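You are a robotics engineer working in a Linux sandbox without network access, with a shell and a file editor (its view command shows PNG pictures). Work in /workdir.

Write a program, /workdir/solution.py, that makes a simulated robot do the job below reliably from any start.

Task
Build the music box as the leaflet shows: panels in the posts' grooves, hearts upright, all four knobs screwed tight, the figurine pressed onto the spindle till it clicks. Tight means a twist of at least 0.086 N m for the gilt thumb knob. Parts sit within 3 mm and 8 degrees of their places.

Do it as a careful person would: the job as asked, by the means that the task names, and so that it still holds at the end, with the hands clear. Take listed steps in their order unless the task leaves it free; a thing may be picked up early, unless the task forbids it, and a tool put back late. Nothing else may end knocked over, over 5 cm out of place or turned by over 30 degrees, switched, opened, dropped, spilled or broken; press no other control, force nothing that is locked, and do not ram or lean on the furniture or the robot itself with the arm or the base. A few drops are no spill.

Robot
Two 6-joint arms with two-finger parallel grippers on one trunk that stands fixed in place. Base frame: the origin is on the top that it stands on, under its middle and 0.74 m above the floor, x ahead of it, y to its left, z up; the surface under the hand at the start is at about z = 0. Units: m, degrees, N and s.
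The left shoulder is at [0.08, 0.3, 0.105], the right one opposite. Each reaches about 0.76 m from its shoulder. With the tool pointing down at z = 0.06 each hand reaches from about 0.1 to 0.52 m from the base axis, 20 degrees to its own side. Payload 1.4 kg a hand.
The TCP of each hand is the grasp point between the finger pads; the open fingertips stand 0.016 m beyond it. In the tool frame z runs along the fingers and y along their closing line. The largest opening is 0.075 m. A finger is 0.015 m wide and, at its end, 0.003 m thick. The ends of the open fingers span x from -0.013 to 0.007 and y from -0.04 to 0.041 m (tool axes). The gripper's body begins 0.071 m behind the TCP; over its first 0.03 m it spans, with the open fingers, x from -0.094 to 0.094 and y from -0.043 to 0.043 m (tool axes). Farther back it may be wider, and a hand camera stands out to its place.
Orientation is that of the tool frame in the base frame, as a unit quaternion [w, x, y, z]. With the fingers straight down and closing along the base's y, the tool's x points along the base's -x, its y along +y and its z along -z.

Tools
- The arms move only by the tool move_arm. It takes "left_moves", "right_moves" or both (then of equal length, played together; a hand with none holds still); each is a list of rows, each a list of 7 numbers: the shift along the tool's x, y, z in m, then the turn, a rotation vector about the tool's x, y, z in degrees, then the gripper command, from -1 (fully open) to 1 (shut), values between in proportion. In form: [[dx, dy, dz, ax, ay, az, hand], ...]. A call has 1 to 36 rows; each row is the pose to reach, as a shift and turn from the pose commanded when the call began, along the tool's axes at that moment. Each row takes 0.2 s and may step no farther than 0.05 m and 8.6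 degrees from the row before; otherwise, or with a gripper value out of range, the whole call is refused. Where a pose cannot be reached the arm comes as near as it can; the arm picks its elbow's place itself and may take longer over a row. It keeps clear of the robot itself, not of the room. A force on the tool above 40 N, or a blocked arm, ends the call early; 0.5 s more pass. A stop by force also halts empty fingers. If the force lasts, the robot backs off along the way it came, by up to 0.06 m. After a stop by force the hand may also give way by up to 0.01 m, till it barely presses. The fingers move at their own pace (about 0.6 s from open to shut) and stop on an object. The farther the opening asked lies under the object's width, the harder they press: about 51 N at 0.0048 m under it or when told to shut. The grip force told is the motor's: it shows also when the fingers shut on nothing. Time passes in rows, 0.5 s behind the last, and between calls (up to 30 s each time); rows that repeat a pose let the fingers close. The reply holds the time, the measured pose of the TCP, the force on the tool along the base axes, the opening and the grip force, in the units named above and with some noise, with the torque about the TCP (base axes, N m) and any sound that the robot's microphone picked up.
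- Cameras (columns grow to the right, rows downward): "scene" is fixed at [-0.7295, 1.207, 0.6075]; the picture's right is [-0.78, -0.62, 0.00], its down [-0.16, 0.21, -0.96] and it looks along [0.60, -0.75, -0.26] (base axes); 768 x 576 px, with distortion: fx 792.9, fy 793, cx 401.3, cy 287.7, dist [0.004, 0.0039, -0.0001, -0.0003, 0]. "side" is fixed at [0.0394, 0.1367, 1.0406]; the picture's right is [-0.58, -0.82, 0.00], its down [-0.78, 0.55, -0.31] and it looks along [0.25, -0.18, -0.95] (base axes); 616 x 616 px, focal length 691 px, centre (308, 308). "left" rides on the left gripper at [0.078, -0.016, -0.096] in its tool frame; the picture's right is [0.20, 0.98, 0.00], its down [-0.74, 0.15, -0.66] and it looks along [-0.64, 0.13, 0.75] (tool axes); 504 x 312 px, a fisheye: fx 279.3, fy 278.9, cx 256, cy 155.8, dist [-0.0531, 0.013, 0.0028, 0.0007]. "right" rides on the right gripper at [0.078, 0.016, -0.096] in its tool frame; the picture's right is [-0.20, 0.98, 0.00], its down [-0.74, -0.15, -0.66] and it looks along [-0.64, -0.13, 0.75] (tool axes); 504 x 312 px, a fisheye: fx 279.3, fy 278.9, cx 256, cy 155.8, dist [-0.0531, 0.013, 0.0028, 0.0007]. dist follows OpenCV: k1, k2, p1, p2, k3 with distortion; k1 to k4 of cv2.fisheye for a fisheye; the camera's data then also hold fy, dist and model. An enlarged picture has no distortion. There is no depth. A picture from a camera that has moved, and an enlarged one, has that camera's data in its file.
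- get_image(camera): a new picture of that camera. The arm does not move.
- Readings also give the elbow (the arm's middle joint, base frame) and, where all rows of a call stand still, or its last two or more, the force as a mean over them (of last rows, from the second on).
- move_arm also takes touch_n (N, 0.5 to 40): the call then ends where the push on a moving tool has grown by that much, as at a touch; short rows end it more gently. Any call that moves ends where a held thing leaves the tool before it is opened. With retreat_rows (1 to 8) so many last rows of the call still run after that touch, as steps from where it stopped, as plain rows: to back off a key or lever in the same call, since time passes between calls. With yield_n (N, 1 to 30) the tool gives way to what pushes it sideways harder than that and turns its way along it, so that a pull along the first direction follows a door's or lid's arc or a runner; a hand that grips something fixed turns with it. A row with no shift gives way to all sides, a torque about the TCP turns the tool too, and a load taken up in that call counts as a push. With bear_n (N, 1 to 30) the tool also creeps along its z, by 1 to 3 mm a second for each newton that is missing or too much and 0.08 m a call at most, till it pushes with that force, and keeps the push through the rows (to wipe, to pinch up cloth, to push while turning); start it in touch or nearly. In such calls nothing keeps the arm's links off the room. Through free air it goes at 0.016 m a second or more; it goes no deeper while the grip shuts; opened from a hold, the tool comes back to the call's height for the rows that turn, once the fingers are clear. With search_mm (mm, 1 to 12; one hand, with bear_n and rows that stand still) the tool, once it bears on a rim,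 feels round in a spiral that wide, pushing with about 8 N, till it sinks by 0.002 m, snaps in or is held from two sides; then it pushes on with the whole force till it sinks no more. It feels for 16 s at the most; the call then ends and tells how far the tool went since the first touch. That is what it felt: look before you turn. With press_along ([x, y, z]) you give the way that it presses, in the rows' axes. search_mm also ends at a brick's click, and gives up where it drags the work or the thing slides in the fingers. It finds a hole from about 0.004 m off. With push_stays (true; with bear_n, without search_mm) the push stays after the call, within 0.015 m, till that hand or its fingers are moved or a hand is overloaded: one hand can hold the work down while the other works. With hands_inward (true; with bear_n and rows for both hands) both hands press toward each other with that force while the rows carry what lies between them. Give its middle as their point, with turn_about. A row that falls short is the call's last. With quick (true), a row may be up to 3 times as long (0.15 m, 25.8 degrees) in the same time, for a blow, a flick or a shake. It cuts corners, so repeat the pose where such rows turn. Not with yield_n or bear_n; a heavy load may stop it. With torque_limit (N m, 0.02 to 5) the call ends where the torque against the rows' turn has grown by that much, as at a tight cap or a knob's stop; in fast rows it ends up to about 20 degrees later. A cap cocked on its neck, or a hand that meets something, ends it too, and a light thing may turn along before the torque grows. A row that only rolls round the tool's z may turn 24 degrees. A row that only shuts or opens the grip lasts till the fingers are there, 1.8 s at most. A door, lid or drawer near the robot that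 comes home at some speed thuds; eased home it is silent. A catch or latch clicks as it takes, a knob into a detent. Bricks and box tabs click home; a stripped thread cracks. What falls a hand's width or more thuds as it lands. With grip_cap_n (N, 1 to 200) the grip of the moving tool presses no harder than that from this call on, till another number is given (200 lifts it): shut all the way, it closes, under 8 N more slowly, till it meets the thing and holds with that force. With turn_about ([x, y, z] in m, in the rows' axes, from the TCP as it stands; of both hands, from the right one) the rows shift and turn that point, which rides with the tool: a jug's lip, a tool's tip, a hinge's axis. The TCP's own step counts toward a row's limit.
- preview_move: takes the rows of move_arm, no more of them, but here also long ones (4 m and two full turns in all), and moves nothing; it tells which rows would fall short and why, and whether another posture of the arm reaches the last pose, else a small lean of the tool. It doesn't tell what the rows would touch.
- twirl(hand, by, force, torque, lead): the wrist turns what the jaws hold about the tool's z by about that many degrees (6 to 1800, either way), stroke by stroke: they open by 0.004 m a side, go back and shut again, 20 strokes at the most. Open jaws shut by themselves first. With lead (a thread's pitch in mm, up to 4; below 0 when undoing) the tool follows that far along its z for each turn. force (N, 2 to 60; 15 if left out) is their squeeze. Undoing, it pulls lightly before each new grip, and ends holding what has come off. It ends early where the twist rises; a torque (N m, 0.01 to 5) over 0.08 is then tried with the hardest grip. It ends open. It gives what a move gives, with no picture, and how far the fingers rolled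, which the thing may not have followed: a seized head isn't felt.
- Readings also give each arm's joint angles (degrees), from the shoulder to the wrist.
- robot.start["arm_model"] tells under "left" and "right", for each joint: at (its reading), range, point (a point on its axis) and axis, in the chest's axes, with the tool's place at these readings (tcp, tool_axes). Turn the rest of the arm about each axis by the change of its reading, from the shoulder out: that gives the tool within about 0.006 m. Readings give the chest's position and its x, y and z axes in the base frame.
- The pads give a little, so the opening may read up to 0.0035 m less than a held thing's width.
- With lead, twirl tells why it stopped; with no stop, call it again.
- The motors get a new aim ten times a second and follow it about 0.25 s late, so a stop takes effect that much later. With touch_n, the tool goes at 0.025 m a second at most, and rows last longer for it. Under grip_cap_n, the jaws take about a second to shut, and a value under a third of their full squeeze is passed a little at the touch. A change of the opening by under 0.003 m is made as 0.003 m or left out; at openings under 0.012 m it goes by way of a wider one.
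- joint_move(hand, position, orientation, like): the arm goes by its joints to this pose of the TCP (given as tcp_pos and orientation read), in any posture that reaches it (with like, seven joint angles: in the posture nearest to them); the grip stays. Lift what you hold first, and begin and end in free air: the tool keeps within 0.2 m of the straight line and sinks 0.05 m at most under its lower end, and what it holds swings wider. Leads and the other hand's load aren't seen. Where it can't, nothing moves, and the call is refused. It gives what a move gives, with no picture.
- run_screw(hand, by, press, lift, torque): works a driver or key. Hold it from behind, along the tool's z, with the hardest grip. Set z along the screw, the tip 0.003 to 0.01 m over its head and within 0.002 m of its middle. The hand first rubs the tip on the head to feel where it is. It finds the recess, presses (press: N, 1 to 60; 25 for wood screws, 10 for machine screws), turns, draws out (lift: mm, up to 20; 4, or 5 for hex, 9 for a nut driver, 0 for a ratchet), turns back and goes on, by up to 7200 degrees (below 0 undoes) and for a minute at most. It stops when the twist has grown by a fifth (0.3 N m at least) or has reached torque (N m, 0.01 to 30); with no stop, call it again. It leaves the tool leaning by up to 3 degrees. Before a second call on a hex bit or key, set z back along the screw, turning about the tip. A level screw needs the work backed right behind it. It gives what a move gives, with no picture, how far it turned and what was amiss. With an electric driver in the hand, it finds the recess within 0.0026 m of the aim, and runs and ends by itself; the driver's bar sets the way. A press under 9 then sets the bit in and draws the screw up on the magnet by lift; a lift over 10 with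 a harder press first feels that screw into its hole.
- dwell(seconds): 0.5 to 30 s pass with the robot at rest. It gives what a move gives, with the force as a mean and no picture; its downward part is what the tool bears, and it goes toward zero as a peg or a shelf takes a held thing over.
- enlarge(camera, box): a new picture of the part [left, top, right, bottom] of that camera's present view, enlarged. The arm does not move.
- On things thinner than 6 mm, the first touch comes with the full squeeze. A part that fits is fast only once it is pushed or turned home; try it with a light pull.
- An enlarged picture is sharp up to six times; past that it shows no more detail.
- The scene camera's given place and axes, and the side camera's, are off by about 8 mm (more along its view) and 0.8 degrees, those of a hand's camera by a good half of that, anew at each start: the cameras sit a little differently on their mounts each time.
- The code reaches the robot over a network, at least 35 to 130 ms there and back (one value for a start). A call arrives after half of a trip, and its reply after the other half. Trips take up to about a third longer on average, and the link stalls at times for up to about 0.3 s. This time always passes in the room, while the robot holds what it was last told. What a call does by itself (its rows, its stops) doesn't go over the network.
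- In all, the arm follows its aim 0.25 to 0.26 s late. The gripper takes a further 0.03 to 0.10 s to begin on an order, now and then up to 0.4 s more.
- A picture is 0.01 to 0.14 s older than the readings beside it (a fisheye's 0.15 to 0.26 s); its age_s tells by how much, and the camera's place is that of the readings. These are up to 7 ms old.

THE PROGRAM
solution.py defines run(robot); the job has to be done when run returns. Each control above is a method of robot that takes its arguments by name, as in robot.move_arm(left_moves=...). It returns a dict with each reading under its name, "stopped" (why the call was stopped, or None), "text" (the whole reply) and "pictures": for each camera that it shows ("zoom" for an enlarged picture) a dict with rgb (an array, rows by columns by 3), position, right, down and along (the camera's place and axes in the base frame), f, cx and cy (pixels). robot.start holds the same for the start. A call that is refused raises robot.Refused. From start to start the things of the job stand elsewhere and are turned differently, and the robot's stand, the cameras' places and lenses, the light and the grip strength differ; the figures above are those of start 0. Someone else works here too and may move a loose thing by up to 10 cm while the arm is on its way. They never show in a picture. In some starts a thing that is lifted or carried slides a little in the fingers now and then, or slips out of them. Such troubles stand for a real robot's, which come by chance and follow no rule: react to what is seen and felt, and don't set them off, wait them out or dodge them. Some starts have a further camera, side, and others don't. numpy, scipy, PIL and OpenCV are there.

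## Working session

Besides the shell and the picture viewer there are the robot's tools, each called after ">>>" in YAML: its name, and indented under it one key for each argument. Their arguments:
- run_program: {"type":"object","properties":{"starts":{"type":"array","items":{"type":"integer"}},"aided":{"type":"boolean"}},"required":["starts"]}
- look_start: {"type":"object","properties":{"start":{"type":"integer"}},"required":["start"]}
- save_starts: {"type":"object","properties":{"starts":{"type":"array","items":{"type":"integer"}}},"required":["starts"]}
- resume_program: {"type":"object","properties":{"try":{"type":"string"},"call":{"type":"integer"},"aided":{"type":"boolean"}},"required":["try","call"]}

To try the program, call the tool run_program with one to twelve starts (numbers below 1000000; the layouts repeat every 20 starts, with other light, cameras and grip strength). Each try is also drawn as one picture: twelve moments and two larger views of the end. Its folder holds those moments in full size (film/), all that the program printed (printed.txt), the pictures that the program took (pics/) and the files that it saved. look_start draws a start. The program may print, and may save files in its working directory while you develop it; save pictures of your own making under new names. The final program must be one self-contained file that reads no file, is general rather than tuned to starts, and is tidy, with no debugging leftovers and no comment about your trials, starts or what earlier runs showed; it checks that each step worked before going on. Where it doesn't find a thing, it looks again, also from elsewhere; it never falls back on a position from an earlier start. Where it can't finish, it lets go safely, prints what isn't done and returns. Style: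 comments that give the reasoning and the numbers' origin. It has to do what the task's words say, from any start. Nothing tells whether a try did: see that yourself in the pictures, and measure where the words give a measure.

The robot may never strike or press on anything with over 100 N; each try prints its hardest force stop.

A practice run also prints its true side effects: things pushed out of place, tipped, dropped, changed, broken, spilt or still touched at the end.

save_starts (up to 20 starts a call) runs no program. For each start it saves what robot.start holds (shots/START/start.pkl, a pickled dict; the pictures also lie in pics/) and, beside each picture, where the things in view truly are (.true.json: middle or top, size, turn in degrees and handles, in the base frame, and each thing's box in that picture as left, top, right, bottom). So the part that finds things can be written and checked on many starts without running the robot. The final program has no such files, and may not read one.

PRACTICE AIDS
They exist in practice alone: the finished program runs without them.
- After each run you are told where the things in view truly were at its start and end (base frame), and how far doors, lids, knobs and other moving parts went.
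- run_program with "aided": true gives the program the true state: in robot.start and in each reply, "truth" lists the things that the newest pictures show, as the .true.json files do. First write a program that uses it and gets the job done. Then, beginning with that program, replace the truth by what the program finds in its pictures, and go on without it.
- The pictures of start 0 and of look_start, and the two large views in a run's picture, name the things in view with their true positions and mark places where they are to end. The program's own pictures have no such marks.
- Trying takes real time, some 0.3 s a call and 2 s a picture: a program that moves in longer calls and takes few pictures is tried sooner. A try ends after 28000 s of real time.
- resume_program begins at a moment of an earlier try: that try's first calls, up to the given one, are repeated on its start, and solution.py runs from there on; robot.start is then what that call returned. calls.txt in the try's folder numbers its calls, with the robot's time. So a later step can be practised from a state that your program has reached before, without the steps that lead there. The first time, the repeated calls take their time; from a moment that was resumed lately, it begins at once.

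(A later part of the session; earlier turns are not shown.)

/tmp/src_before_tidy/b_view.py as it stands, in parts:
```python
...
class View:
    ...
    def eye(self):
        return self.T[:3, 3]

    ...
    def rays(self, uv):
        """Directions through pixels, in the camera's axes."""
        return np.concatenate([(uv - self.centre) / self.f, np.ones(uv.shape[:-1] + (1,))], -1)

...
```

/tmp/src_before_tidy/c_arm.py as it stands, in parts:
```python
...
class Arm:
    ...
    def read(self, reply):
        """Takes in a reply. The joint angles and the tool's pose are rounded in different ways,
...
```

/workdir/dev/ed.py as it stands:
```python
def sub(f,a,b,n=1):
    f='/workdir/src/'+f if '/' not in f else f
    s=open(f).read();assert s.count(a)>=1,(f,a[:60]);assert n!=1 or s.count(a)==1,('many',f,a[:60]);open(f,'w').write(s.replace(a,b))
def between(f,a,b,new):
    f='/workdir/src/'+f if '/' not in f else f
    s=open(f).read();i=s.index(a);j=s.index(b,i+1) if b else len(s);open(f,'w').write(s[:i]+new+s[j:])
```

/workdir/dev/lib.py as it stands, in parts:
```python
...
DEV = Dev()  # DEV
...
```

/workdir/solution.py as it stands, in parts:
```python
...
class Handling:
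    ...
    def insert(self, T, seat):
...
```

```bash
cd /workdir && sed -n 1,40p src/a_base.py; sed -n 50,72p src/b_view.py; sed -n 255,280p src/c_arm.py; grep -n "reply" src/*.py | head -40
```

```text
"""Builds the music box in the leaflet's order: movement, posts, long and short panels, deck, four
knobs, figurine.

The parts fit to some tenths of a millimetre, while the arms' readings are degrees off and their
joints stick. So everything is measured with the hand cameras, against the grid of the board on
which the kit lies:

  1. Both arms survey the board. The pictures calibrate the arms and show where the parts lie.
  2. For each part a planner picks an arm and a grip, and where needed a stop on the board to
     stand the part up or to pass it to the other hand.
  3. The part is measured once more before it is gripped, then in the hand, and is lined up with
     its guide in the same way. It is wiggled in, since only moving joints give way to a chamfer.
  4. Each part is looked at in its place; a knob's twist and the figurine's click must be felt.

A part that has been moved or dropped is sought again, and its step is repeated. Lengths are in
metres and angles in radians unless a comment says otherwise.
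"""
import contextlib
import functools
import itertools

import cv2
import numpy as np
from scipy.spatial import ConvexHull
from scipy.spatial.transform import Rotation

MM, DEG = 1e-3, np.pi / 180
EX, EY, EZ = np.eye(3)


class Trouble(Exception):
    """A step went wrong; the job looks again and repeats the step."""


class Lost(Trouble):
    """A part is not, or not quite, where it was thought to be."""


# ---------------------------------------------------------------------------------------------
# Poses are 4 x 4 matrices; most helpers also take stacks of them.
        local = (points - self.eye) @ self.T[:3, :3]
        return local[..., :2] / np.maximum(local[..., 2:], 1e-4) * self.f + self.centre

    def inside(self, uv, border=2):
        return ((uv >= border) & (uv <= self.size - 1 - border)).all(-1)

    def rays(self, uv):
        """Directions through pixels, in the camera's axes."""
        return np.concatenate([(uv - self.centre) / self.f, np.ones(uv.shape[:-1] + (1,))], -1)

    def on_level(self, uv, z):
        d = self.rays(np.asarray(uv, float)) @ self.T[:3, :3].T
        return self.eye + d * ((z - self.eye[2]) / np.minimum(d[..., 2:], -1e-3))


def grid_points(view):
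    """Points on thin bright lines in the blue: rays, normals of their lines' planes, weights."""
    g = cv2.GaussianBlur(view.light, (0, 0), 1.1 if view.f < 650 else 1.8)
    d1, d2 = np.float32([[-0.5, 0, 0.5]]), np.float32([[1, -2, 1]])
    gx, gy, xx, yy = (cv2.filter2D(g, -1, k) for k in (d1, d1.T, d2, d2.T))
    xy = cv2.filter2D(gx, -1, d1.T)
    root = np.hypot(xx - yy, 2 * xy)
    across, along = (xx + yy - root) / 2, (xx + yy + root) / 2
            poses = links(self.side, chain)[6]
            steps = gap(poses[:-1], poses[1:])
            length = np.maximum(norm(steps[:, :3]) / 0.048, norm(steps[:, 3:]) / (8.3 * DEG))
            parts = 1 + (length / (3 if options.get('quick') else 1)).astype(int)
            if parts.max() == 1:
                break
            aims = np.vstack([np.linspace(a, b, n + 1)[1:] for a, b, n in zip(chain, aims, parts)])
        for first in range(0, len(aims), 36):
            batch = aims[first:first + 36]
            local = inv(links(self.side, self.aim)[6]) @ links(self.side, batch)[6]
            rows = np.c_[local[:, :3, 3], rotvec(local[:, :3, :3]) / DEG,
                         np.full(len(batch), np.clip(1 - 2 * self.opening / FULL_OPENING, -1, 1))]
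            reply = self.robot.move_arm(**{self.name + '_moves': rows.tolist()}, **options)
            self.read(reply)
            self.reply = reply
            self.aim = batch[-1].copy()
            if reply['stopped']:
                self.aim, self.aim_known = self.motor.copy(), False
                return reply['stopped']
        return None

    def regain_aim(self):
        """Rows count from the robot's command, which is only roughly known after a stop, or after the
        robot has held the arm back near itself or a limit. One absolute move, to where the arm is,
        makes it known again."""
        if not self.aim_known:
src/c_arm.py:132:    def read(self, reply):
src/c_arm.py:133:        """Takes in a reply. The joint angles and the tool's pose are rounded in different ways,
src/c_arm.py:135:        w, x, y, z = reply[self.name + '_orientation']
src/c_arm.py:136:        self.read_pose = pose(Rotation.from_quat([x, y, z, w]).as_matrix(), reply[self.name + '_tcp_pos'])
src/c_arm.py:137:        q = np.array(reply[self.name + '_joint angles'])[REAL_JOINTS] * DEG
src/c_arm.py:145:        self.width = reply[self.name + '_gripper_width']
src/c_arm.py:146:        self.heard += ''.join(line for line in reply.get('text', '').splitlines() if line.startswith('heard'))
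src/c_arm.py:147:        if 'heard' in reply.get('text', ''): DEV.log('HEARD', [l for l in reply['text'].splitlines() if 'heard' in l])  # DEV
src/c_arm.py:148:        self.force = np.array(reply.get(self.name + '_mean force', reply[self.name + '_ft_force']))
src/c_arm.py:267:            reply = self.robot.move_arm(**{self.name + '_moves': rows.tolist()}, **options)
src/c_arm.py:268:            self.read(reply)
src/c_arm.py:269:            self.reply = reply
src/c_arm.py:271:            if reply['stopped']:
src/c_arm.py:273:                return reply['stopped']
src/c_arm.py:331:            DEV.log('short', (self.aim - self.motor) / DEG, self.force, self.reply['text'][:300])  # DEV
src/i_plan.py:185:    DEV.log('== plan', kind.name, arms[a].name, '%.1f' % total, 'seat' if goal[1] else 'regrip', 'lean %.0f > %.0f' % tuple(angle_between((P @ grips[g])[:3, 2], -EZ) / DEG for P in (part.T, goal[0])), 't=%d' % max(arm.reply['t'] for arm in arms))  # DEV
src/j_hand.py:95:        DEV.log('closed', '%.1f of %.1f' % (arm.width / MM, width / MM), arm.reply[arm.name + '_gripper_force'])  # DEV
src/j_hand.py:395:            DEV.log('tighten', (middle + 50 * DEG - at) / DEG, stopped, arm.reply[arm.name + '_ft_torque'])  # DEV
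src/j_hand.py:401:                DEV.log('last', arm.reply[arm.name + '_ft_torque'], arm.reply[arm.name + '_gripper_force'])  # DEV
```

```bash
cd /workdir && python3 - <<'E'
import sys
sys.path.insert(0,'dev')
from ed import *
sub('a_base.py',"from scipy.spatial import ConvexHull\n","")
sub('b_view.py','''
    def on_level(self, uv, z):
        d = self.rays(np.asarray(uv, float)) @ self.T[:3, :3].T
        return self.eye + d * ((z - self.eye[2]) / np.minimum(d[..., 2:], -1e-3))
''','')
sub('c_arm.py',"            self.reply = reply\n","            self.reply = reply  # DEV\n")
E
python3 build.py final && python3 -c "
import ast,sys
src=open('solution.py').read()
ast.parse(src); print(len(src.splitlines()), 'DEV' in src, max(map(len,src.splitlines())))
import importlib.util
s=importlib.util.spec_from_file_location('s','solution.py'); m=importlib.util.module_from_spec(s); s.loader.exec_module(m); print('ok')
"; (python3 -m pyflakes solution.py 2>&1 | head); grep -n "ConvexHull\|on_level\|\.reply" solution.py; cp solution.py /workdir/dev/final_044.py; sed -n 55,66p src/b_view.py
```

```text
2399 False 120
ok
python3.13: No module named pyflakes

    def rays(self, uv):
        """Directions through pixels, in the camera's axes."""
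        return np.concatenate([(uv - self.centre) / self.f, np.ones(uv.shape[:-1] + (1,))], -1)


def grid_points(view):
    """Points on thin bright lines in the blue: rays, normals of their lines' planes, weights."""
    g = cv2.GaussianBlur(view.light, (0, 0), 1.1 if view.f < 650 else 1.8)
    d1, d2 = np.float32([[-0.5, 0, 0.5]]), np.float32([[1, -2, 1]])
    gx, gy, xx, yy = (cv2.filter2D(g, -1, k) for k in (d1, d1.T, d2, d2.T))
    xy = cv2.filter2D(gx, -1, d1.T)
```

>>> run_program:
  starts: [106,97,76,84,69,62]
  aided: false

```text
start 106: the program ran to its end; ended at 1613 s after 763 calls; force stops 0; side effects: none; picture: runs/044_start106/film.png
truly, at the start (base frame, m): musical movement middle [0.379, 0.216, 0.054], turned 71.0 degrees; grooved corner post middle [0.423, 0.033, 0.043], turned 81.0 degrees; grooved corner post middle [0.443, 0.196, 0.043], turned 5.0 degrees; grooved corner post middle [0.134, 0.19, 0.01], turned -82.0 degrees; grooved corner post middle [0.2, -0.021, 0.043], turned -156.0 degrees; long striped panel middle [0.42, 0.34, 0.041], turned -90.0 degrees; long striped panel middle [0.36, 0.34, 0.041], turned -90.0 degrees; short striped panel middle [0.3, 0.34, 0.041], turned -90.0 degrees; short striped panel middle [0.24, 0.34, 0.041], turned -90.0 degrees; music box deck middle [0.449, -0.345, 0.027], turned -28.0 degrees; gilt thumb knob middle [0.27, -0.12, 0.028], turned -90.0 degrees; gilt thumb knob middle [0.27, -0.175, 0.028], turned -90.0 degrees; gilt thumb knob middle [0.27, -0.23, 0.028], turned -90.0 degrees; gilt thumb knob middle [0.27, -0.285, 0.028], turned -90.0 degrees; turntable figurine middle [0.319, -0.344, 0.034], turned 175.0 degrees; rose-print napkin middle [0.29,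 -0.523, 0.018], its own corners [[0.259, -0.455, 0.001], [0.165, -0.549, 0.003], [0.4, -0.551, 0.001], [0.365, -0.447, 0.002]], 27% lying open
truly, at the end (base frame, m): musical movement middle [0.345, 0.029, 0.067], turned -91.0 degrees; grooved corner post middle [0.309, -0.018, 0.053], turned -1.0 degrees; grooved corner post middle [0.381, -0.019, 0.053], turned 89.0 degrees; grooved corner post middle [0.382, 0.077, 0.053], turned 180.0 degrees; grooved corner post middle [0.309, 0.078, 0.053], turned -91.0 degrees; long striped panel middle [0.309, 0.03, 0.054], turned 90.0 degrees; long striped panel middle [0.381, 0.029, 0.054], turned 90.0 degrees; short striped panel middle [0.345, -0.019, 0.054], turned 179.0 degrees; short striped panel middle [0.345, 0.077, 0.054], turned 179.0 degrees; music box deck middle [0.345, 0.03, 0.086], turned 89.0 degrees; gilt thumb knob middle [0.382, 0.077, 0.093], turned -67.0 degrees; gilt thumb knob middle [0.31, 0.078, 0.093], turned -71.0 degrees; gilt thumb knob middle [0.309, -0.018, 0.093], turned 68.0 degrees; gilt thumb knob middle [0.381, -0.019, 0.093], turned 40.0 degrees; turntable figurine middle [0.345, 0.029, 0.127], turned -91.0 degrees; rose-print napkin middle [0.29, -0.523, 0.018], its own corners [[0.259, -0.455, 0.001], [0.165, -0.549, 0.003], [0.4, -0.551, 0.001], [0.365, -0.447, 0.002]], 27% lying open
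Setback: the right arm stopped: it fell short
Setback: the figurine is not seen where it was
The music box is built.

start 97: the program ran to its end; ended at 1565 s after 736 calls; force stops 0; side effects: none; picture: runs/044_start97/film.png
truly, at the start (base frame, m): musical movement middle [0.386, -0.232, 0.054], turned 141.0 degrees; grooved corner post middle [0.34, -0.025, 0.043], turned 5.0 degrees; grooved corner post middle [0.432, 0.002, 0.043], turned -97.0 degrees; grooved corner post middle [0.085, -0.157, 0.01], turned -85.0 degrees; grooved corner post middle [0.186, -0.091, 0.043], turned 91.0 degrees; long striped panel middle [0.37, 0.19, 0.041], turned -90.0 degrees; long striped panel middle [0.31, 0.19, 0.041], turned -90.0 degrees; short striped panel middle [0.25, 0.19, 0.041], turned -90.0 degrees; short striped panel middle [0.19, 0.19, 0.041], turned -90.0 degrees; music box deck middle [0.386, -0.38, 0.027], turned 60.0 degrees; gilt thumb knob middle [0.22, -0.27, 0.028], turned -90.0 degrees; gilt thumb knob middle [0.22, -0.325, 0.028], turned -90.0 degrees; gilt thumb knob middle [0.22, -0.38, 0.028], turned -90.0 degrees; gilt thumb knob middle [0.22, -0.435, 0.028], turned -90.0 degrees; turntable figurine middle [0.259, -0.548, 0.026], turned -130.0 degrees; music box plinth middle [0.295, -0.12, 0.055], turned -90.0 degrees
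truly, at the end (base frame, m): musical movement middle [0.295, -0.12, 0.067], turned -91.0 degrees; grooved corner post middle [0.259, -0.167, 0.053], turned 0.0 degrees; grooved corner post middle [0.259, -0.071, 0.053], turned -90.0 degrees; grooved corner post middle [0.331, -0.168, 0.053], turned 89.0 degrees; grooved corner post middle [0.332, -0.072, 0.053], turned 179.0 degrees; long striped panel middle [0.331, -0.119, 0.054], turned -91.0 degrees; long striped panel middle [0.259, -0.12, 0.054], turned -90.0 degrees; short striped panel middle [0.296, -0.071, 0.054], turned 180.0 degrees; short striped panel middle [0.295, -0.168, 0.054], turned 179.0 degrees; music box deck middle [0.295, -0.12, 0.086], turned 89.0 degrees; gilt thumb knob middle [0.331, -0.072, 0.093], turned -136.0 degrees; gilt thumb knob middle [0.259, -0.168, 0.093], turned 35.0 degrees; gilt thumb knob middle [0.259, -0.072, 0.093], turned 109.0 degrees; gilt thumb knob middle [0.331, -0.168, 0.093], turned 88.0 degrees; turntable figurine middle [0.295, -0.12, 0.127], turned -90.0 degrees; pink baby t-shirt middle [0.218, 0.426, 0.034], its own corners (two of the hem, then the upper outer ends) [[0.17, 0.387, 0.002], [0.201, 0.404, 0.002], [0.298, 0.375, 0.006], [0.181, 0.516, 0.001]], the middle of its top edge [0.298, 0.469, 0.008], 23% lying open
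The music box is built.

start 76: the program ran to its end; ended at 428 s after 234 calls; force stops 0; side effects: none; picture: runs/044_start76/film.png
truly, at the start (base frame, m): musical movement middle [0.388, 0.171, 0.054], turned -93.0 degrees; grooved corner post middle [0.338, 0.185, 0.043], turned 5.0 degrees; grooved corner post middle [0.478, -0.025, 0.043], turned -158.0 degrees; grooved corner post middle [0.153, 0.156, 0.01], turned -84.0 degrees; grooved corner post middle [0.263, -0.075, 0.043], turned 44.0 degrees; long striped panel middle [0.42, 0.29, 0.041], turned -90.0 degrees; long striped panel middle [0.36, 0.29, 0.041], turned -90.0 degrees; short striped panel middle [0.3, 0.29, 0.041], turned -90.0 degrees; short striped panel middle [0.24, 0.29, 0.041], turned -90.0 degrees; music box deck middle [0.431, -0.273, 0.027], turned 8.0 degrees; gilt thumb knob middle [0.27, -0.17, 0.028], turned -90.0 degrees; gilt thumb knob middle [0.27, -0.225, 0.028], turned -90.0 degrees; gilt thumb knob middle [0.27, -0.28, 0.028], turned -90.0 degrees; gilt thumb knob middle [0.27, -0.335, 0.028], turned -90.0 degrees; turntable figurine middle [0.287, -0.382, 0.034], turned 15.0 degrees; pink baby t-shirt middle [0.268, 0.526, 0.034], its own corners (two of the hem, then the upper outer ends) [[0.22, 0.487, 0.002], [0.251, 0.504, 0.002], [0.348, 0.475, 0.006], [0.231, 0.616, 0.001]], the middle of its top edge [0.348, 0.569, 0.008], 23% lying open
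truly, at the end (base frame, m): musical movement middle [0.345, -0.02, 0.067], turned -90.0 degrees; grooved corner post middle [0.38, -0.068, 0.053], turned 90.0 degrees; grooved corner post middle [0.309, 0.027, 0.053], turned -90.0 degrees; grooved corner post middle [0.153, 0.156, 0.01], turned -84.0 degrees; grooved corner post middle [0.309, -0.068, 0.053], turned 0.0 degrees; long striped panel middle [0.42, 0.29, 0.041], turned -90.0 degrees; long striped panel middle [0.36, 0.29, 0.041], turned -90.0 degrees; short striped panel middle [0.3, 0.29, 0.041], turned -90.0 degrees; short striped panel middle [0.24, 0.29, 0.041], turned -90.0 degrees; music box deck middle [0.431, -0.273, 0.027], turned 8.0 degrees; gilt thumb knob middle [0.27, -0.17, 0.028], turned -90.0 degrees; gilt thumb knob middle [0.27, -0.225, 0.028], turned -90.0 degrees; gilt thumb knob middle [0.27, -0.28, 0.028], turned -90.0 degrees; gilt thumb knob middle [0.27, -0.335, 0.028], turned -90.0 degrees; turntable figurine middle [0.287, -0.382, 0.034], turned 15.0 degrees; pink baby t-shirt middle [0.268, 0.526, 0.034], its own corners (two of the hem, then the upper outer ends) [[0.22, 0.487, 0.002], [0.251, 0.504, 0.002], [0.348, 0.475, 0.006], [0.231, 0.616, 0.001]], the middle of its top edge [0.348, 0.569, 0.008], 23% lying open
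Setback: the right arm stopped: it fell short
Setback: the right arm stopped: it fell short
Setback: the right arm stopped: it fell short
Setback: the right arm stopped: it fell short
Setback: the right arm stopped: it fell short
Setback: the right arm stopped: it fell short
Setback: the right arm stopped: it fell short
Setback: the right arm stopped: it fell short
Setback: the right arm stopped: it fell short
Setback: the right arm stopped: it fell short
Not built in: post, long panel, long panel, short panel, short panel, deck, knob, knob, knob, knob, figurine

start 84: the program ran to its end; ended at 1657 s after 816 calls; force stops 0; side effects: none; picture: runs/044_start84/film.png
truly, at the start (base frame, m): musical movement middle [0.478, 0.1, 0.054], turned -62.0 degrees; grooved corner post middle [0.35, 0.143, 0.043], turned -70.0 degrees; grooved corner post middle [0.427, -0.061, 0.043], turned 87.0 degrees; grooved corner post middle [0.167, -0.021, 0.02], turned -93.0 degrees; grooved corner post middle [0.265, -0.133, 0.043], turned 21.0 degrees; long striped panel middle [0.42, 0.24, 0.041], turned -90.0 degrees; long striped panel middle [0.36, 0.24, 0.041], turned -90.0 degrees; short striped panel middle [0.3, 0.24, 0.041], turned -90.0 degrees; short striped panel middle [0.24, 0.24, 0.041], turned -90.0 degrees; music box deck middle [0.419, -0.299, 0.027], turned 171.0 degrees; gilt thumb knob middle [0.27, -0.22, 0.028], turned -90.0 degrees; gilt thumb knob middle [0.27, -0.275, 0.028], turned -90.0 degrees; gilt thumb knob middle [0.27, -0.33, 0.028], turned -90.0 degrees; gilt thumb knob middle [0.27, -0.385, 0.028], turned -90.0 degrees; turntable figurine middle [0.475, -0.402, 0.034], turned 33.0 degrees; pink baby t-shirt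 middle [0.268, 0.476, 0.034], its own corners (two of the hem, then the upper outer ends) [[0.22, 0.437, 0.002], [0.251, 0.454, 0.002], [0.348, 0.425, 0.006], [0.231, 0.566, 0.001]], the middle of its top edge [0.348, 0.519, 0.008], 23% lying open
truly, at the end (base frame, m): musical movement middle [0.345, -0.07, 0.067], turned -91.0 degrees; grooved corner post middle [0.382, -0.023, 0.053], turned 179.0 degrees; grooved corner post middle [0.309, -0.118, 0.053], turned 0.0 degrees; grooved corner post middle [0.381, -0.118, 0.053], turned 89.0 degrees; grooved corner post middle [0.309, -0.022, 0.053], turned -91.0 degrees; long striped panel middle [0.309, -0.069, 0.054], turned -90.0 degrees; long striped panel middle [0.381, -0.07, 0.054], turned -91.0 degrees; short striped panel middle [0.345, -0.022, 0.054], turned -1.0 degrees; short striped panel middle [0.344, -0.118, 0.054], turned 179.0 degrees; music box deck middle [0.345, -0.07, 0.086], turned -91.0 degrees; gilt thumb knob middle [0.31, -0.022, 0.093], turned 33.0 degrees; gilt thumb knob middle [0.382, -0.022, 0.093], turned 33.0 degrees; gilt thumb knob middle [0.309, -0.118, 0.093], turned 75.0 degrees; gilt thumb knob middle [0.381, -0.118, 0.093], turned 30.0 degrees; turntable figurine middle [0.345, -0.07, 0.127], turned -88.0 degrees; pink baby t-shirt middle [0.268, 0.476, 0.034], its own corners (two of the hem, then the upper outer ends) [[0.22, 0.437, 0.002], [0.251, 0.454, 0.002], [0.348, 0.425, 0.006], [0.231, 0.566, 0.001]], the middle of its top edge [0.348, 0.519, 0.008], 23% lying open
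Setback: the figurine is not seen where it was
The music box is built.

start 69: the program ran to its end; ended at 1506 s after 683 calls; force stops 0; side effects: music figure is still touched; picture: runs/044_start69/film.png
truly, at the start (base frame, m): musical movement middle [0.399, 0.12, 0.054], turned -117.0 degrees; grooved corner post middle [0.297, 0.032, 0.043], turned 97.0 degrees; grooved corner post middle [0.409, -0.162, 0.043], turned 84.0 degrees; grooved corner post middle [0.167, -0.114, 0.025], turned -14.0 degrees; grooved corner post middle [0.145, 0.043, 0.025], turned -5.0 degrees; long striped panel middle [0.42, 0.24, 0.041], turned -90.0 degrees; long striped panel middle [0.36, 0.24, 0.041], turned -90.0 degrees; short striped panel middle [0.3, 0.24, 0.041], turned -90.0 degrees; short striped panel middle [0.24, 0.24, 0.041], turned -90.0 degrees; music box deck middle [0.427, -0.294, 0.027], turned 22.0 degrees; gilt thumb knob middle [0.27, -0.22, 0.028], turned -90.0 degrees; gilt thumb knob middle [0.27, -0.275, 0.028], turned -90.0 degrees; gilt thumb knob middle [0.27, -0.33, 0.028], turned -90.0 degrees; gilt thumb knob middle [0.27, -0.385, 0.028], turned -90.0 degrees; turntable figurine middle [0.299, -0.467, 0.034], turned 24.0 degrees; pink baby t-shirt middle [0.268, 0.476, 0.034], its own corners (two of the hem, then the upper outer ends) [[0.22, 0.437, 0.002], [0.251, 0.454, 0.002], [0.348, 0.425, 0.006], [0.231, 0.566, 0.001]], the middle of its top edge [0.348, 0.519, 0.008], 23% lying open
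truly, at the end (base frame, m): musical movement middle [0.345, -0.07, 0.067], turned -90.0 degrees; grooved corner post middle [0.308, -0.117, 0.053], turned -1.0 degrees; grooved corner post middle [0.38, -0.118, 0.053], turned 89.0 degrees; grooved corner post middle [0.31, -0.022, 0.053], turned -92.0 degrees; grooved corner post middle [0.382, -0.023, 0.053], turned 179.0 degrees; long striped panel middle [0.381, -0.071, 0.054], turned -91.0 degrees; long striped panel middle [0.309, -0.069, 0.054], turned -91.0 degrees; short striped panel middle [0.344, -0.118, 0.054], turned 179.0 degrees; short striped panel middle [0.345, -0.022, 0.054], turned -1.0 degrees; music box deck middle [0.345, -0.07, 0.086], turned 89.0 degrees; gilt thumb knob middle [0.382, -0.022, 0.093], turned -144.0 degrees; gilt thumb knob middle [0.31, -0.022, 0.093], turned 15.0 degrees; gilt thumb knob middle [0.309, -0.118, 0.093], turned 46.0 degrees; gilt thumb knob middle [0.381, -0.118, 0.093], turned 25.0 degrees; turntable figurine middle [0.297, -0.436, 0.255], turned 168.0 degrees; pink baby t-shirt middle [0.268, 0.476, 0.034], its own corners (two of the hem, then the upper outer ends) [[0.22, 0.437, 0.002], [0.251, 0.454, 0.002], [0.348, 0.425, 0.006], [0.231, 0.566, 0.001]], the middle of its top edge [0.348, 0.519, 0.008], 23% lying open
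Setback: the knob is not seen where it was
Setback: the figurine has shifted in the fingers
Setback: the right arm finds no way
Setback: the right arm finds no way
Setback: the right arm finds no way
Setback: the right arm finds no way
Setback: the right arm finds no way
Setback: the right arm finds no way
Not built in: figurine

start 62: the program ran to its end; ended at 1345 s after 655 calls; force stops 0; side effects: none; picture: runs/044_start62/film.png
truly, at the start (base frame, m): musical movement middle [0.368, 0.098, 0.054], turned -108.0 degrees; grooved corner post middle [0.268, 0.05, 0.043], turned 93.0 degrees; grooved corner post middle [0.392, -0.161, 0.043], turned -91.0 degrees; grooved corner post middle [0.143, -0.062, 0.043], turned -148.0 degrees; grooved corner post middle [0.152, 0.058, 0.043], turned -113.0 degrees; long striped panel middle [0.37, 0.24, 0.041], turned -90.0 degrees; long striped panel middle [0.31, 0.24, 0.041], turned -90.0 degrees; short striped panel middle [0.25, 0.24, 0.041], turned -90.0 degrees; short striped panel middle [0.19, 0.24, 0.041], turned -90.0 degrees; music box deck middle [0.335, -0.295, 0.027], turned -90.0 degrees; gilt thumb knob middle [0.22, -0.22, 0.028], turned -90.0 degrees; gilt thumb knob middle [0.22, -0.275, 0.028], turned -90.0 degrees; gilt thumb knob middle [0.22, -0.33, 0.028], turned -90.0 degrees; gilt thumb knob middle [0.22, -0.385, 0.028], turned -90.0 degrees; turntable figurine middle [0.285, -0.41, 0.034], turned -46.0 degrees; pink baby t-shirt middle [0.218, 0.476, 0.034], its own corners (two of the hem, then the upper outer ends) [[0.17, 0.437, 0.002], [0.201, 0.454, 0.002], [0.298, 0.425, 0.006], [0.181, 0.566, 0.001]], the middle of its top edge [0.298, 0.519, 0.008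], 23% lying open
truly, at the end (base frame, m): musical movement middle [0.295, -0.07, 0.067], turned -90.0 degrees; grooved corner post middle [0.258, -0.117, 0.053], turned -1.0 degrees; grooved corner post middle [0.332, -0.023, 0.053], turned 179.0 degrees; grooved corner post middle [0.26, -0.022, 0.053], turned -91.0 degrees; grooved corner post middle [0.331, -0.119, 0.053], turned 89.0 degrees; long striped panel middle [0.259, -0.07, 0.054], turned -91.0 degrees; long striped panel middle [0.331, -0.071, 0.054], turned -91.0 degrees; short striped panel middle [0.295, -0.023, 0.054], turned 0.0 degrees; short striped panel middle [0.295, -0.118, 0.054], turned 179.0 degrees; music box deck middle [0.295, -0.07, 0.086], turned -91.0 degrees; gilt thumb knob middle [0.26, -0.022, 0.093], turned 32.0 degrees; gilt thumb knob middle [0.161, -0.34, 0.028], turned -92.0 degrees; gilt thumb knob middle [0.331, -0.118, 0.093], turned -75.0 degrees; turntable figurine middle [0.286, -0.41, 0.034], turned -46.0 degrees; pink baby t-shirt middle [0.218, 0.476, 0.034], its own corners (two of the hem, then the upper outer ends) [[0.17, 0.437, 0.002], [0.201, 0.454, 0.002], [0.298, 0.425, 0.006], [0.181, 0.566, 0.001]], the middle of its top edge [0.298, 0.519, 0.008], 23% lying open; rose-print napkin middle [0.24, -0.623, 0.018], its own corners [[0.209, -0.555, 0.001], [0.115, -0.649, 0.003], [0.35, -0.651, 0.001], [0.315, -0.547, 0.002]], 27% lying open
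Setback: the knob is not seen where it was
Setback: no grip on the knob leads to its place
Setback: no grip on the knob leads to its place
Setback: no grip on the knob leads to its place
Setback: no grip on the knob leads to its place
Setback: no grip on the knob leads to its place
Setback: no grip on the knob leads to its place
Setback: no grip on the knob leads to its place
Setback: no grip on the knob leads to its place
Setback: no grip on the knob leads to its place
Not built in: knob, figurine
```

```bash
cd /workdir && ls runs | tail -8; ls runs/044_start76 runs/044_start76/pics | head -20; wc -l runs/044_start*/calls.txt; tail -60 runs/044_start76/calls.txt
```

```text
042_start66
043_start66
044_start106
044_start62
044_start69
044_start76
044_start84
044_start97
runs/044_start76:
calls.txt
film
film.png
pics
printed.txt
solution.py

runs/044_start76/pics:
000_left.json
000_left.png
000_right.json
000_right.png
000_scene.json
000_scene.png
000_side.json
000_side.png
002_zoom.json
002_zoom.png
004_zoom.json
  763 runs/044_start106/calls.txt
  655 runs/044_start62/calls.txt
  683 runs/044_start69/calls.txt
  234 runs/044_start76/calls.txt
  816 runs/044_start84/calls.txt
  736 runs/044_start97/calls.txt
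 3887 total
175 357.4 s move_arm
176 358.4 s move_arm
177 359.4 s move_arm
178 360.2 s move_arm
179 361.0 s move_arm
180 361.8 s move_arm
181 363.2 s joint_move
182 364.8 s move_arm
183 365.8 s move_arm
184 366.8 s move_arm
185 367.8 s move_arm
186 369.1 s joint_move
187 370.8 s move_arm
188 371.6 s joint_move
189 371.7 s enlarge
190 373.4 s move_arm
191 374.4 s move_arm
192 375.5 s move_arm
193 376.3 s move_arm
194 377.3 s move_arm
195 378.2 s move_arm
196 379.6 s joint_move
197 381.2 s move_arm
198 382.0 s move_arm
199 382.9 s move_arm
200 384.0 s move_arm
201 385.3 s joint_move
202 387.4 s move_arm
203 388.2 s joint_move
204 388.3 s enlarge
205 390.0 s move_arm
206 390.9 s move_arm
207 391.9 s move_arm
208 392.7 s move_arm
209 393.5 s move_arm
210 394.8 s joint_move
211 396.5 s move_arm
212 397.3 s move_arm
213 398.1 s move_arm
214 398.9 s move_arm
215 399.7 s move_arm
216 401.1 s joint_move
217 402.8 s move_arm
218 403.6 s move_arm
219 404.4 s move_arm
220 405.3 s move_arm
221 406.1 s move_arm
222 407.5 s joint_move
223 409.2 s move_arm
224 410.1 s joint_move
225 410.2 s enlarge
226 411.9 s move_arm
227 412.9 s move_arm
228 413.9 s move_arm
229 414.8 s move_arm
230 415.6 s move_arm
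231 416.4 s move_arm
232 417.3 s joint_move
233 425.1 s move_arm
234 427.7 s move_arm
```

```bash
cd /workdir && cat src/c_arm.py
```

```text
# ---------------------------------------------------------------------------------------------
# The arms. Lengths and limits are those of robot.start["arm_model"], whose third joint is a dummy.

REAL_JOINTS = [0, 1, 3, 4, 5, 6]
LOW = np.array([-148, -88, 2, -88, 2, -118]) * DEG
HIGH = np.array([173, 118, 175, 88, 178, 118]) * DEG
# The elbow is straight at 14 degrees. Near that the tool cannot be steered finely, but it can pass.
WORKING_ELBOW, PASSING_ELBOW = 30 * DEG, 20 * DEG
UPPER_ARM, FOREARM, WRIST = 0.264, np.array([-0.06, 0, 0.245]), 0.074
HAND = np.array([0.044, 0, 0.1663])  # the TCP from the wrist's middle: it is off the roll axis
FULL_OPENING, HARDEST = 75 * MM, 200
ROW_TIME = 0.2
# Measured per joint: how far the aim must lead it against friction, how much its stopping place
# scatters (it sticks and slips), half its backlash, and the wrist's extra lag in seconds.
FRICTION = np.array([0.28, 1.05, 0.8, 0.62, 0.64, 0.62]) * DEG
SCATTER = np.array([0.06, 0.16, 0.26, 0.19, 0.09, 0.14]) * DEG
BACKLASH = np.array([0.12, 0, 0, 0.04, 0.08, 0.08]) * DEG
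EXTRA_LAG = np.array([0, 0, 0, 0.12, 0.12, 0.12])
STIFFNESS = np.array([80, 80, 80, 10, 10, 10])  # N m per radian of lead
# What is calibrated at each start, with its standard deviation: the base's place and turn, the
# joints' zeros, their sag under the hand's weight, their scale, and the camera's mount.
UNKNOWNS = np.r_[0.15, 0.15, 6 * MM, 1 * DEG, 1 * DEG, 8 * DEG, 0, np.full(5, 2.5 * DEG),
                 np.array([0, 2, 3, 3, 6, 10]) * DEG, np.full(6, 0.4 * DEG), spread(4 * MM, 0.6 * DEG)]
BASE, ZERO, SAG, SCALE, MOUNT = slice(0, 6), slice(6, 12), slice(12, 18), slice(18, 24), slice(24, 30)
MID_POSTURE = np.array([0, 20, 80, 50, 90, 0]) * DEG
DOWN = np.diag([-1.0, 1, -1, 1])  # fingers down, closing along y


def links(side, q):
    """The six links' frames and the tool's, from the foot of the first joint."""
    steps = [spin(2, side * q[..., 0], (0, 0, 0.105)), spin(1, q[..., 1], (0.02, 0, 0)),
             spin(1, q[..., 2], (0, 0, UPPER_ARM)), spin(1, q[..., 3], FOREARM),
             spin(0, side * (q[..., 4] - np.pi / 2), (0, 0, WRIST)), spin(2, side * q[..., 5]),
             pose(p=HAND)]
    return list(itertools.accumulate(steps, np.matmul))


def joint_axes(side, frames):
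    return np.stack([f[..., :3, a] * s for f, a, s in
                     zip(frames, (2, 1, 1, 1, 0, 2), (side, 1, 1, 1, side, side))], -2)


def jacobian(side, frames, point):
    """Rows: how the point shifts and the tool turns with each joint."""
    axes = joint_axes(side, frames)
    arms = point[..., None, :] - np.stack([f[..., :3, 3] for f in frames[:6]], -2)
    return np.concatenate([np.cross(axes, arms), axes], -1)


def joints_for(side, T):
    """Closed-form joint angles for a tool pose; a pose out of reach gives a straight elbow."""
    wrist = T[..., :3, 3] - T[..., :3, :3] @ HAND
    heading = np.arctan2(wrist[..., 1], wrist[..., 0])
    M = spin(2, -heading) @ T
    pitch = np.arctan2(M[..., 0, 2], M[..., 2, 2])
    x = norm(wrist[..., :2]) - 0.02 - WRIST * np.sin(pitch)
    z = wrist[..., 2] - 0.105 - WRIST * np.cos(pitch)
    length = norm(FOREARM)
    bend = np.arccos(np.clip((x * x + z * z - UPPER_ARM ** 2 - length ** 2) / (2 * UPPER_ARM * length), -1, 1))
    shoulder = np.arctan2(x, z) - np.arctan2(length * np.sin(bend), UPPER_ARM + length * np.cos(bend))
    elbow = bend - np.arctan2(FOREARM[0], FOREARM[2])
    return np.stack([side * heading, shoulder, elbow, (pitch - shoulder - elbow + np.pi) % (2 * np.pi) - np.pi,
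                     np.pi / 2 - side * np.arcsin(np.clip(M[..., 1, 2], -1, 1)),
                     side * np.arctan2(M[..., 1, 0], M[..., 1, 1])], -1)


def room_to_self(q):
    """How much nearer the hand may come to its own base and upper arm. According to preview_move,
    the robot holds it back where a finger's root or tip, or the camera, is within 0.1 m of their axes."""
    frames = links(1, q * (0, 1, 1, 1, 1, 1))
    points = apply(frames[6], np.array([(-88, 60, -62), (-88, -60, -62), (78, 0, -96), (0, 15, 10), (0, -15, 10)]) * MM)
    shoulder, elbow = frames[1][..., None, :3, 3], frames[2][..., None, :3, 3]
    distances = []
    for limb in (-shoulder, elbow - shoulder):
        share = np.clip(((points - shoulder) * limb).sum(-1) / (limb * limb).sum(-1), 0, 1)
        distances.append(norm(points - shoulder - share[..., None] * limb).min(-1))
    return np.minimum(*distances) - 0.1


def slack(q, straightest=WORKING_ELBOW):
    """The least angle by which a joint may still turn; a millimetre of room to itself counts as a degree."""
    spare = np.minimum(np.minimum(q - LOW, HIGH - q).min(-1), q[..., 2] - straightest)
    folded = (spare > 0) & (q[..., 2] > 100 * DEG)
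    spare = np.array(spare)
    spare[folded] = np.minimum(spare[folded], room_to_self(q[folded]) / MM * DEG)
    return spare


def swung(q, height):
    """The posture in which the shoulder alone has raised the hand by about this height."""
    reach = np.maximum(norm(links(1, q)[6][..., :2, 3]), 0.3)
    return q - np.multiply.outer(height / reach, np.eye(6)[1])


def eased_shares(seconds):
    """The shares of a way that are done after each row, with a gentle start and stop."""
    steps = np.ones(int(seconds / ROW_TIME) + 1)
    steps = np.convolve(steps, (1, 2, 1)) if len(steps) > 2 else steps
    return np.cumsum(steps) / steps.sum()


def camera_pose(picture):
    R = np.array([picture['right'], picture['down'], picture['along']], float).T
    return pose(Rotation.from_matrix(R).as_matrix(), picture['position'])


class Arm:
    """One arm: calibrates itself from its pictures and moves to true world poses."""

    def __init__(self, robot, name):
        self.robot, self.name = robot, name
        self.side = 1 if name == 'right' else -1
        self.foot = pose(p=(0.06, -0.3 * self.side, 0))
        self.lens = robot.start['pictures'][name]
        self.x = np.zeros(len(UNKNOWNS))
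        self.x[:3] = self.foot[:3, 3] - (0.32, -0.05, 0)  # the board lies ahead, between the arms
        self.x_first = self.x.copy()
        self.covariance = np.diag(UNKNOWNS ** 2)
        self.samples, self.board_colours = [], []
        self.fix = None
        self.link = None
        self.heard = ''
        self.read(robot.start)
        self.mount = inv(self.read_pose) @ camera_pose(self.lens)
        self.aim, self.aim_known = self.motor.copy(), False
        self.bias = np.zeros(6)
        self.opening = FULL_OPENING
        self.grip_cap = HARDEST
        self.held = self.gripped = None  # the part with the tool's pose in its frame; its width

    def read(self, reply):
        """Takes in a reply. The joint angles and the tool's pose are rounded in different ways,
        so together they tell the motors' angles best."""
        w, x, y, z = reply[self.name + '_orientation']
        self.read_pose = pose(Rotation.from_quat([x, y, z, w]).as_matrix(), reply[self.name + '_tcp_pos'])
        q = np.array(reply[self.name + '_joint angles'])[REAL_JOINTS] * DEG
        frames = links(self.side, q)
        weight = 1 / spread(0.12 * MM, 0.045 * DEG)
        J = jacobian(self.side, frames, frames[6][:3, 3]) * weight
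        miss = gap(self.foot @ frames[6], self.read_pose) * weight
        self.motor = q + np.linalg.solve(J @ J.T + np.eye(6) / (0.04 * DEG) ** 2, J @ miss)
        self.link = np.clip(self.motor if self.link is None else self.link,
                            self.motor - BACKLASH, self.motor + BACKLASH)
        self.width = reply[self.name + '_gripper_width']
        self.heard += ''.join(line for line in reply.get('text', '').splitlines() if line.startswith('heard'))
        if 'heard' in reply.get('text', ''): DEV.log('HEARD', [l for l in reply['text'].splitlines() if 'heard' in l])  # DEV
        self.force = np.array(reply.get(self.name + '_mean force', reply[self.name + '_ft_force']))

    # ----- the calibrated model

    def bend(self, q, x):
        """True less read joint angles."""
        frames = links(self.side, q)
        lever = -jacobian(self.side, frames, frames[5][..., :3, 3] + 0.07 * frames[5][..., :3, 2])[..., 2]
        return x[..., ZERO] + x[..., SAG] * lever + x[..., SCALE] * np.sin(q - MID_POSTURE)

    def frames(self, q, x=None):
        x = self.x if x is None else x
        base = nudged(np.eye(4), x[..., BASE])
        return [base @ f for f in links(self.side, q + self.bend(q, x))]

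    def camera_on_tool(self, x=None):
        return nudged(self.mount, (self.x if x is None else x)[..., MOUNT])

    def local_fix(self, near):
        """What the model missed in the last picture; it fades over some centimetres."""
        if self.fix is None:
            return np.zeros(6)
        away = gap(self.fix[0], near) / spread(80 * MM, 25 * DEG)
        return self.fix[1] * np.exp(-(away * away).sum(-1, keepdims=True))

    def tool(self, q=None):
        T = self.frames(self.link if q is None else q)[6]
        return nudged(T, self.local_fix(T))

    def solve(self, T):
        """The joint readings at which the tool truly is at T."""
        true = joints_for(self.side, inv(nudged(np.eye(4), self.x[BASE])) @ nudged(T, -self.local_fix(T)))
        return true - self.bend(true - self.bend(true - self.x[ZERO], self.x), self.x)

    def solve_roughly(self, T):
        """The same to a degree or two, for very many poses."""
        return joints_for(self.side, inv(nudged(np.eye(4), self.x[BASE])) @ T) - self.bend(MID_POSTURE, self.x)

    def calibrate(self):
        """Least squares over the located pictures: the first dozen and the latest forty."""
        chosen = self.samples[:12] + self.samples[12:][-40:]
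        q, seen, whiten = (np.array(part) for part in zip(*chosen))
        free = np.flatnonzero(UNKNOWNS)
        for _ in range(3 if len(chosen) < 6 else 1):
            xs = np.tile(self.x, (len(free) + 1, 1))
            xs[np.arange(len(free)) + 1, free] += 1e-5
            cameras = self.frames(q, xs[:, None])[6] @ self.camera_on_tool(xs[:, None])
            r = (whiten @ gap(seen, cameras)[..., None])[..., 0]
            r = (r / np.sqrt(1 + (norm(r[0]) / 6) ** 2 * (len(chosen) > 5))[:, None]).reshape(len(xs), -1)
            r = np.c_[r, (xs - self.x_first)[:, free] / UNKNOWNS[free]]
            J = (r[1:] - r[0]) / 1e-5
            self.covariance[np.ix_(free, free)] = covariance = np.linalg.inv(J @ J.T)
            self.x[free] -= covariance @ J @ r[0]

    def doubt(self):
        """How far off the camera's predicted place may be."""
        xs = self.x + np.eye(len(self.x)) * 1e-5
        places = (self.frames(self.link, xs)[6] @ self.camera_on_tool(xs))[:, :3, 3]
        J = (places - (self.frames(self.link)[6] @ self.camera_on_tool())[:3, 3]) / 1e-5
        return np.sqrt(np.linalg.eigvalsh(J.T @ self.covariance @ J)[-1] + (0.5 * MM) ** 2)

    def look(self, point=None, radius=None):
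        """A located picture: a wide one, or one of what lies within `radius` of a world point."""
        expected = self.tool() @ self.camera_on_tool()
        middle, half = np.array([0.0, -0.3]), 0.85
        if point is not None:
            local = apply(inv(expected), np.array([point]))[0]
            middle = np.clip(local[:2] / max(local[2], 0.02), (-0.7, -0.55), (0.7, 0.5))
            half = np.clip(radius * norm(local) / max(local[2], 0.02) ** 2, 0.2, 0.85)
        # The box is given in the fisheye's pixels; its width sets the square that comes back.
        ends = middle + np.array([[-half, 0], [0, 0], [half, 0]])
        theta = np.arctan(norm(ends))
        bent = theta * (1 + sum(k * theta ** (2 * i + 2) for i, k in enumerate(self.lens['dist'])))
        uv = unit(ends) * bent[:, None] * self.lens['f'] + (self.lens['cx'], self.lens['cy'])
        height, width = self.lens['rgb'].shape[:2]
        row = int(np.clip(uv[1, 1], 12, height - 12))
        box = [int(max(uv[0, 0], 0)), row - 10, int(min(uv[2, 0], width)), row + 10]
        view = View(self.robot.enlarge(camera=self.name, box=box)['pictures']['zoom'], expected)
        view.hand = self  # DEV
        if locate(view, self.doubt()):
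            # The model is good to about 0.4 mm and 0.1 degrees; the picture adds its own doubt.
            model = np.diag(spread(0.35 * MM, 0.09 * DEG) ** 2)
            noise = np.linalg.inv(view.information + 1e-3 * np.eye(6))
            self.samples.append((self.link.copy(), view.T, np.linalg.cholesky(np.linalg.inv(model + noise)).T))
            self.calibrate()
            plain = self.frames(self.link)[6]
            camera = plain @ self.camera_on_tool()
            view.T = nudged(camera, 4 * model @ np.linalg.solve(4 * model + noise, gap(camera, view.T)))
            self.fix = plain, gap(plain, view.T @ inv(self.camera_on_tool()))
        if view.blue.mean() > 0.15:
            self.board_colours.append(view.board_colour)
        view.board_colour = np.median(self.board_colours or [np.log([95, 113, 132])], 0)
        view.tool, view.width = self.tool(), self.width
        view.carried = [(self.held[0].kind.shape, view.tool @ inv(self.held[1]))] if self.held else []
        DEV.saw(view, expected)  # DEV
        return view

    # ----- moving

    def send(self, aims, opening=None, **options):
        """Plays rows of commanded joint angles. Gives the reason for a stop, or None."""
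        if opening is not None:
            self.opening = opening
        aims = np.clip(np.reshape(aims, (-1, 6)), LOW + 0.3 * DEG, HIGH - 0.3 * DEG)
        # Rows may be 50 mm and 8.6 degrees long; longer ones are split.
        while True:
            chain = np.vstack([self.aim, aims])
            poses = links(self.side, chain)[6]
            steps = gap(poses[:-1], poses[1:])
            length = np.maximum(norm(steps[:, :3]) / 0.048, norm(steps[:, 3:]) / (8.3 * DEG))
            parts = 1 + (length / (3 if options.get('quick') else 1)).astype(int)
            if parts.max() == 1:
                break
            aims = np.vstack([np.linspace(a, b, n + 1)[1:] for a, b, n in zip(chain, aims, parts)])
        for first in range(0, len(aims), 36):
            batch = aims[first:first + 36]
            local = inv(links(self.side, self.aim)[6]) @ links(self.side, batch)[6]
            rows = np.c_[local[:, :3, 3], rotvec(local[:, :3, :3]) / DEG,
                         np.full(len(batch), np.clip(1 - 2 * self.opening / FULL_OPENING, -1, 1))]
            reply = self.robot.move_arm(**{self.name + '_moves': rows.tolist()}, **options)
            self.read(reply)
            self.reply = reply  # DEV
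            self.aim = batch[-1].copy()
            if reply['stopped']:
                self.aim, self.aim_known = self.motor.copy(), False
                return reply['stopped']
        return None

    def regain_aim(self):
        """Rows count from the robot's command, which is only roughly known after a stop, or after the
        robot has held the arm back near itself or a limit. One absolute move, to where the arm is,
        makes it known again."""
        if not self.aim_known:
            aim = self.motor.copy()
            T = self.foot @ links(self.side, aim)[6]
            x, y, z, w = Rotation.from_matrix(T[:3, :3]).as_quat()
            with contextlib.suppress(self.robot.Refused):
                self.read(self.robot.joint_move(hand=self.name, position=T[:3, 3].tolist(), orientation=[w, x, y, z],
                                                like=np.insert(aim / DEG, 2, 0).tolist()))
                DEV.log('regain', self.name, (self.aim - aim) / DEG, 'moved', (self.motor - aim) / DEG, 'at', aim / DEG)  # DEV
                self.aim, self.aim_known, self.bias = aim, True, np.zeros(6)

    def lead(self, q, way):
        """How far the aim must be ahead of joints that move this way. The shoulder's friction
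        and sag grow with the hand's reach; the bias is what the last moves lacked."""
        frames = links(self.side, q)
        reach = norm(frames[5][:2, 3] + 0.07 * frames[5][:2, 2]) - 0.02
        lead = way * FRICTION
        lead[1] = (0.4 - 1.8 * reach + way[1] * (0.1 + 2.8 * reach)) * DEG
        return lead + self.bias

    def follow(self, path, rest=2, learn=0.3, **options):
        """Takes the links through rows of joint angles. Each joint's aim leads it by its friction
        and backlash in the way it is going, and the wrist's also by its lag."""
        path = np.vstack([self.link, np.reshape(path, (-1, 6))])
        aims, way, anchor = [], np.zeros(6), self.link.copy()
        # A joint that is to stand still is eased off, or it would creep.
        eased = (self.aim + self.motor + self.lead(self.link, way)) / 2
        for k, q in enumerate(path[1:], 1):
            going = abs(q - anchor) > 0.04 * DEG
            way, anchor = np.where(going, np.sign(q - anchor), way), np.where(going, q, anchor)
            early = (path[min(k + 1, len(path) - 1)] - q) * EXTRA_LAG / ROW_TIME
            aims.append(np.where(way == 0, eased, q + self.lead(q, way) + way * BACKLASH + early))
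        stopped = self.send(aims + aims[-1:] * rest, **options)
        if not stopped:
            self.link = np.clip(self.link - way * BACKLASH * (abs(self.motor - path[-2]) > 4 * BACKLASH),
                                self.motor - BACKLASH, self.motor + BACKLASH)
            self.aim_known &= self.held_back() < 0.8 * DEG
            lack = abs(way) * (self.aim - self.motor - self.lead(self.link, way))
            if learn: DEV.lead(self, way, path)  # DEV
            self.bias = np.clip(self.bias + learn * np.clip(lack, -0.6 * DEG, 0.6 * DEG), -1.2 * DEG, 1.2 * DEG)
        return stopped

    def held_back(self):
        """By how much the joints lag beyond what friction explains."""
        lag, way = self.aim - self.motor + self.bias, np.ones(6)
        return np.maximum(lag - self.lead(self.link, way), self.lead(self.link, -way) - lag).max()

    def go(self, path, **options):
        """Follows a path in free air, where the arm has to arrive."""
        stopped = self.follow(path, **options)
        if not stopped and self.held_back() > 3.5 * DEG:
            stopped = 'it fell short'
            DEV.log('short', (self.aim - self.motor) / DEG, self.force, self.reply['text'][:300])  # DEV
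            self.relax()
        if stopped:
            raise Trouble(f'the {self.name} arm stopped: {stopped}')

    def line(self, T, speed):
        """Rows of joint angles that take the tool straight to T."""
        start = self.tool()
        d = gap(start, T)
        return self.solve(nudged(start, d * eased_shares(max(norm(d[:3]), 0.15 * norm(d[3:])) / speed)[:, None]))

    def miss(self, T, point):
        """The shift and turn that a point riding with the tool lacks of where it would be at T."""
        return gap(self.tool() @ pose(p=point), T @ pose(p=point))

    def settle(self, T, point, within, turn=0.7 * DEG, height=1.2 * MM, tries=10):
        """Brings a point on the tool to its place. A joint cannot creep, so each try takes a
        run-up, from above, with only those joints that promise more gain than scatter."""
        limits = np.array([within, within, height, turn, turn, turn])
        for left in range(tries, -1, -1):
            self.regain_aim()
            error = self.miss(T, point) / limits
            if max(norm(error[:2]), *abs(error[2:])) < 1 + 0.5 * (left < tries / 2):
                DEV.log('settled after', tries - left, error * limits / spread(MM, DEG))  # DEV
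                return True
            if not left:
                break
            frames = self.frames(self.link)
            J = jacobian(self.side, frames, apply(frames[6], point[None])[0]) / limits
            options = []
            for used in list(itertools.product((0, 1), repeat=6))[1:]:
                step = np.linalg.lstsq(J.T * used, error, rcond=1e-6)[0] * used
                options.append((norm(error - step @ J) ** 2 + (SCATTER * norm(J)) ** 2 @ used, step, used))
            _, step, used = min(options, key=lambda option: option[0])
            way = np.where(J[:, 2] > 0, -1, 1) * used
            back = self.link + way * np.minimum(way * step - 0.5 * DEG, 0)
            if self.follow([back, back, self.link + step], learn=0.5):
                break
        DEV.log('not settled', error * limits / spread(MM, DEG))  # DEV
        return False

    def holds(self):
        """Whether the jaws are still as far apart as when they took the part."""
        return bool(self.held) and abs(self.width - self.gripped) < min(4 * MM, 0.6 * self.gripped)

    def fingers(self, opening, cap=HARDEST):
        """Moves the fingers alone; the call lasts till they are there."""
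        options = {} if cap == self.grip_cap else {'grip_cap_n': cap}
        self.grip_cap = cap
        return self.send([self.aim], opening, **options)

    def relax(self):
        """Takes back whatever the joints push with."""
        self.send([self.motor + self.lead(self.link, np.zeros(6))])
```

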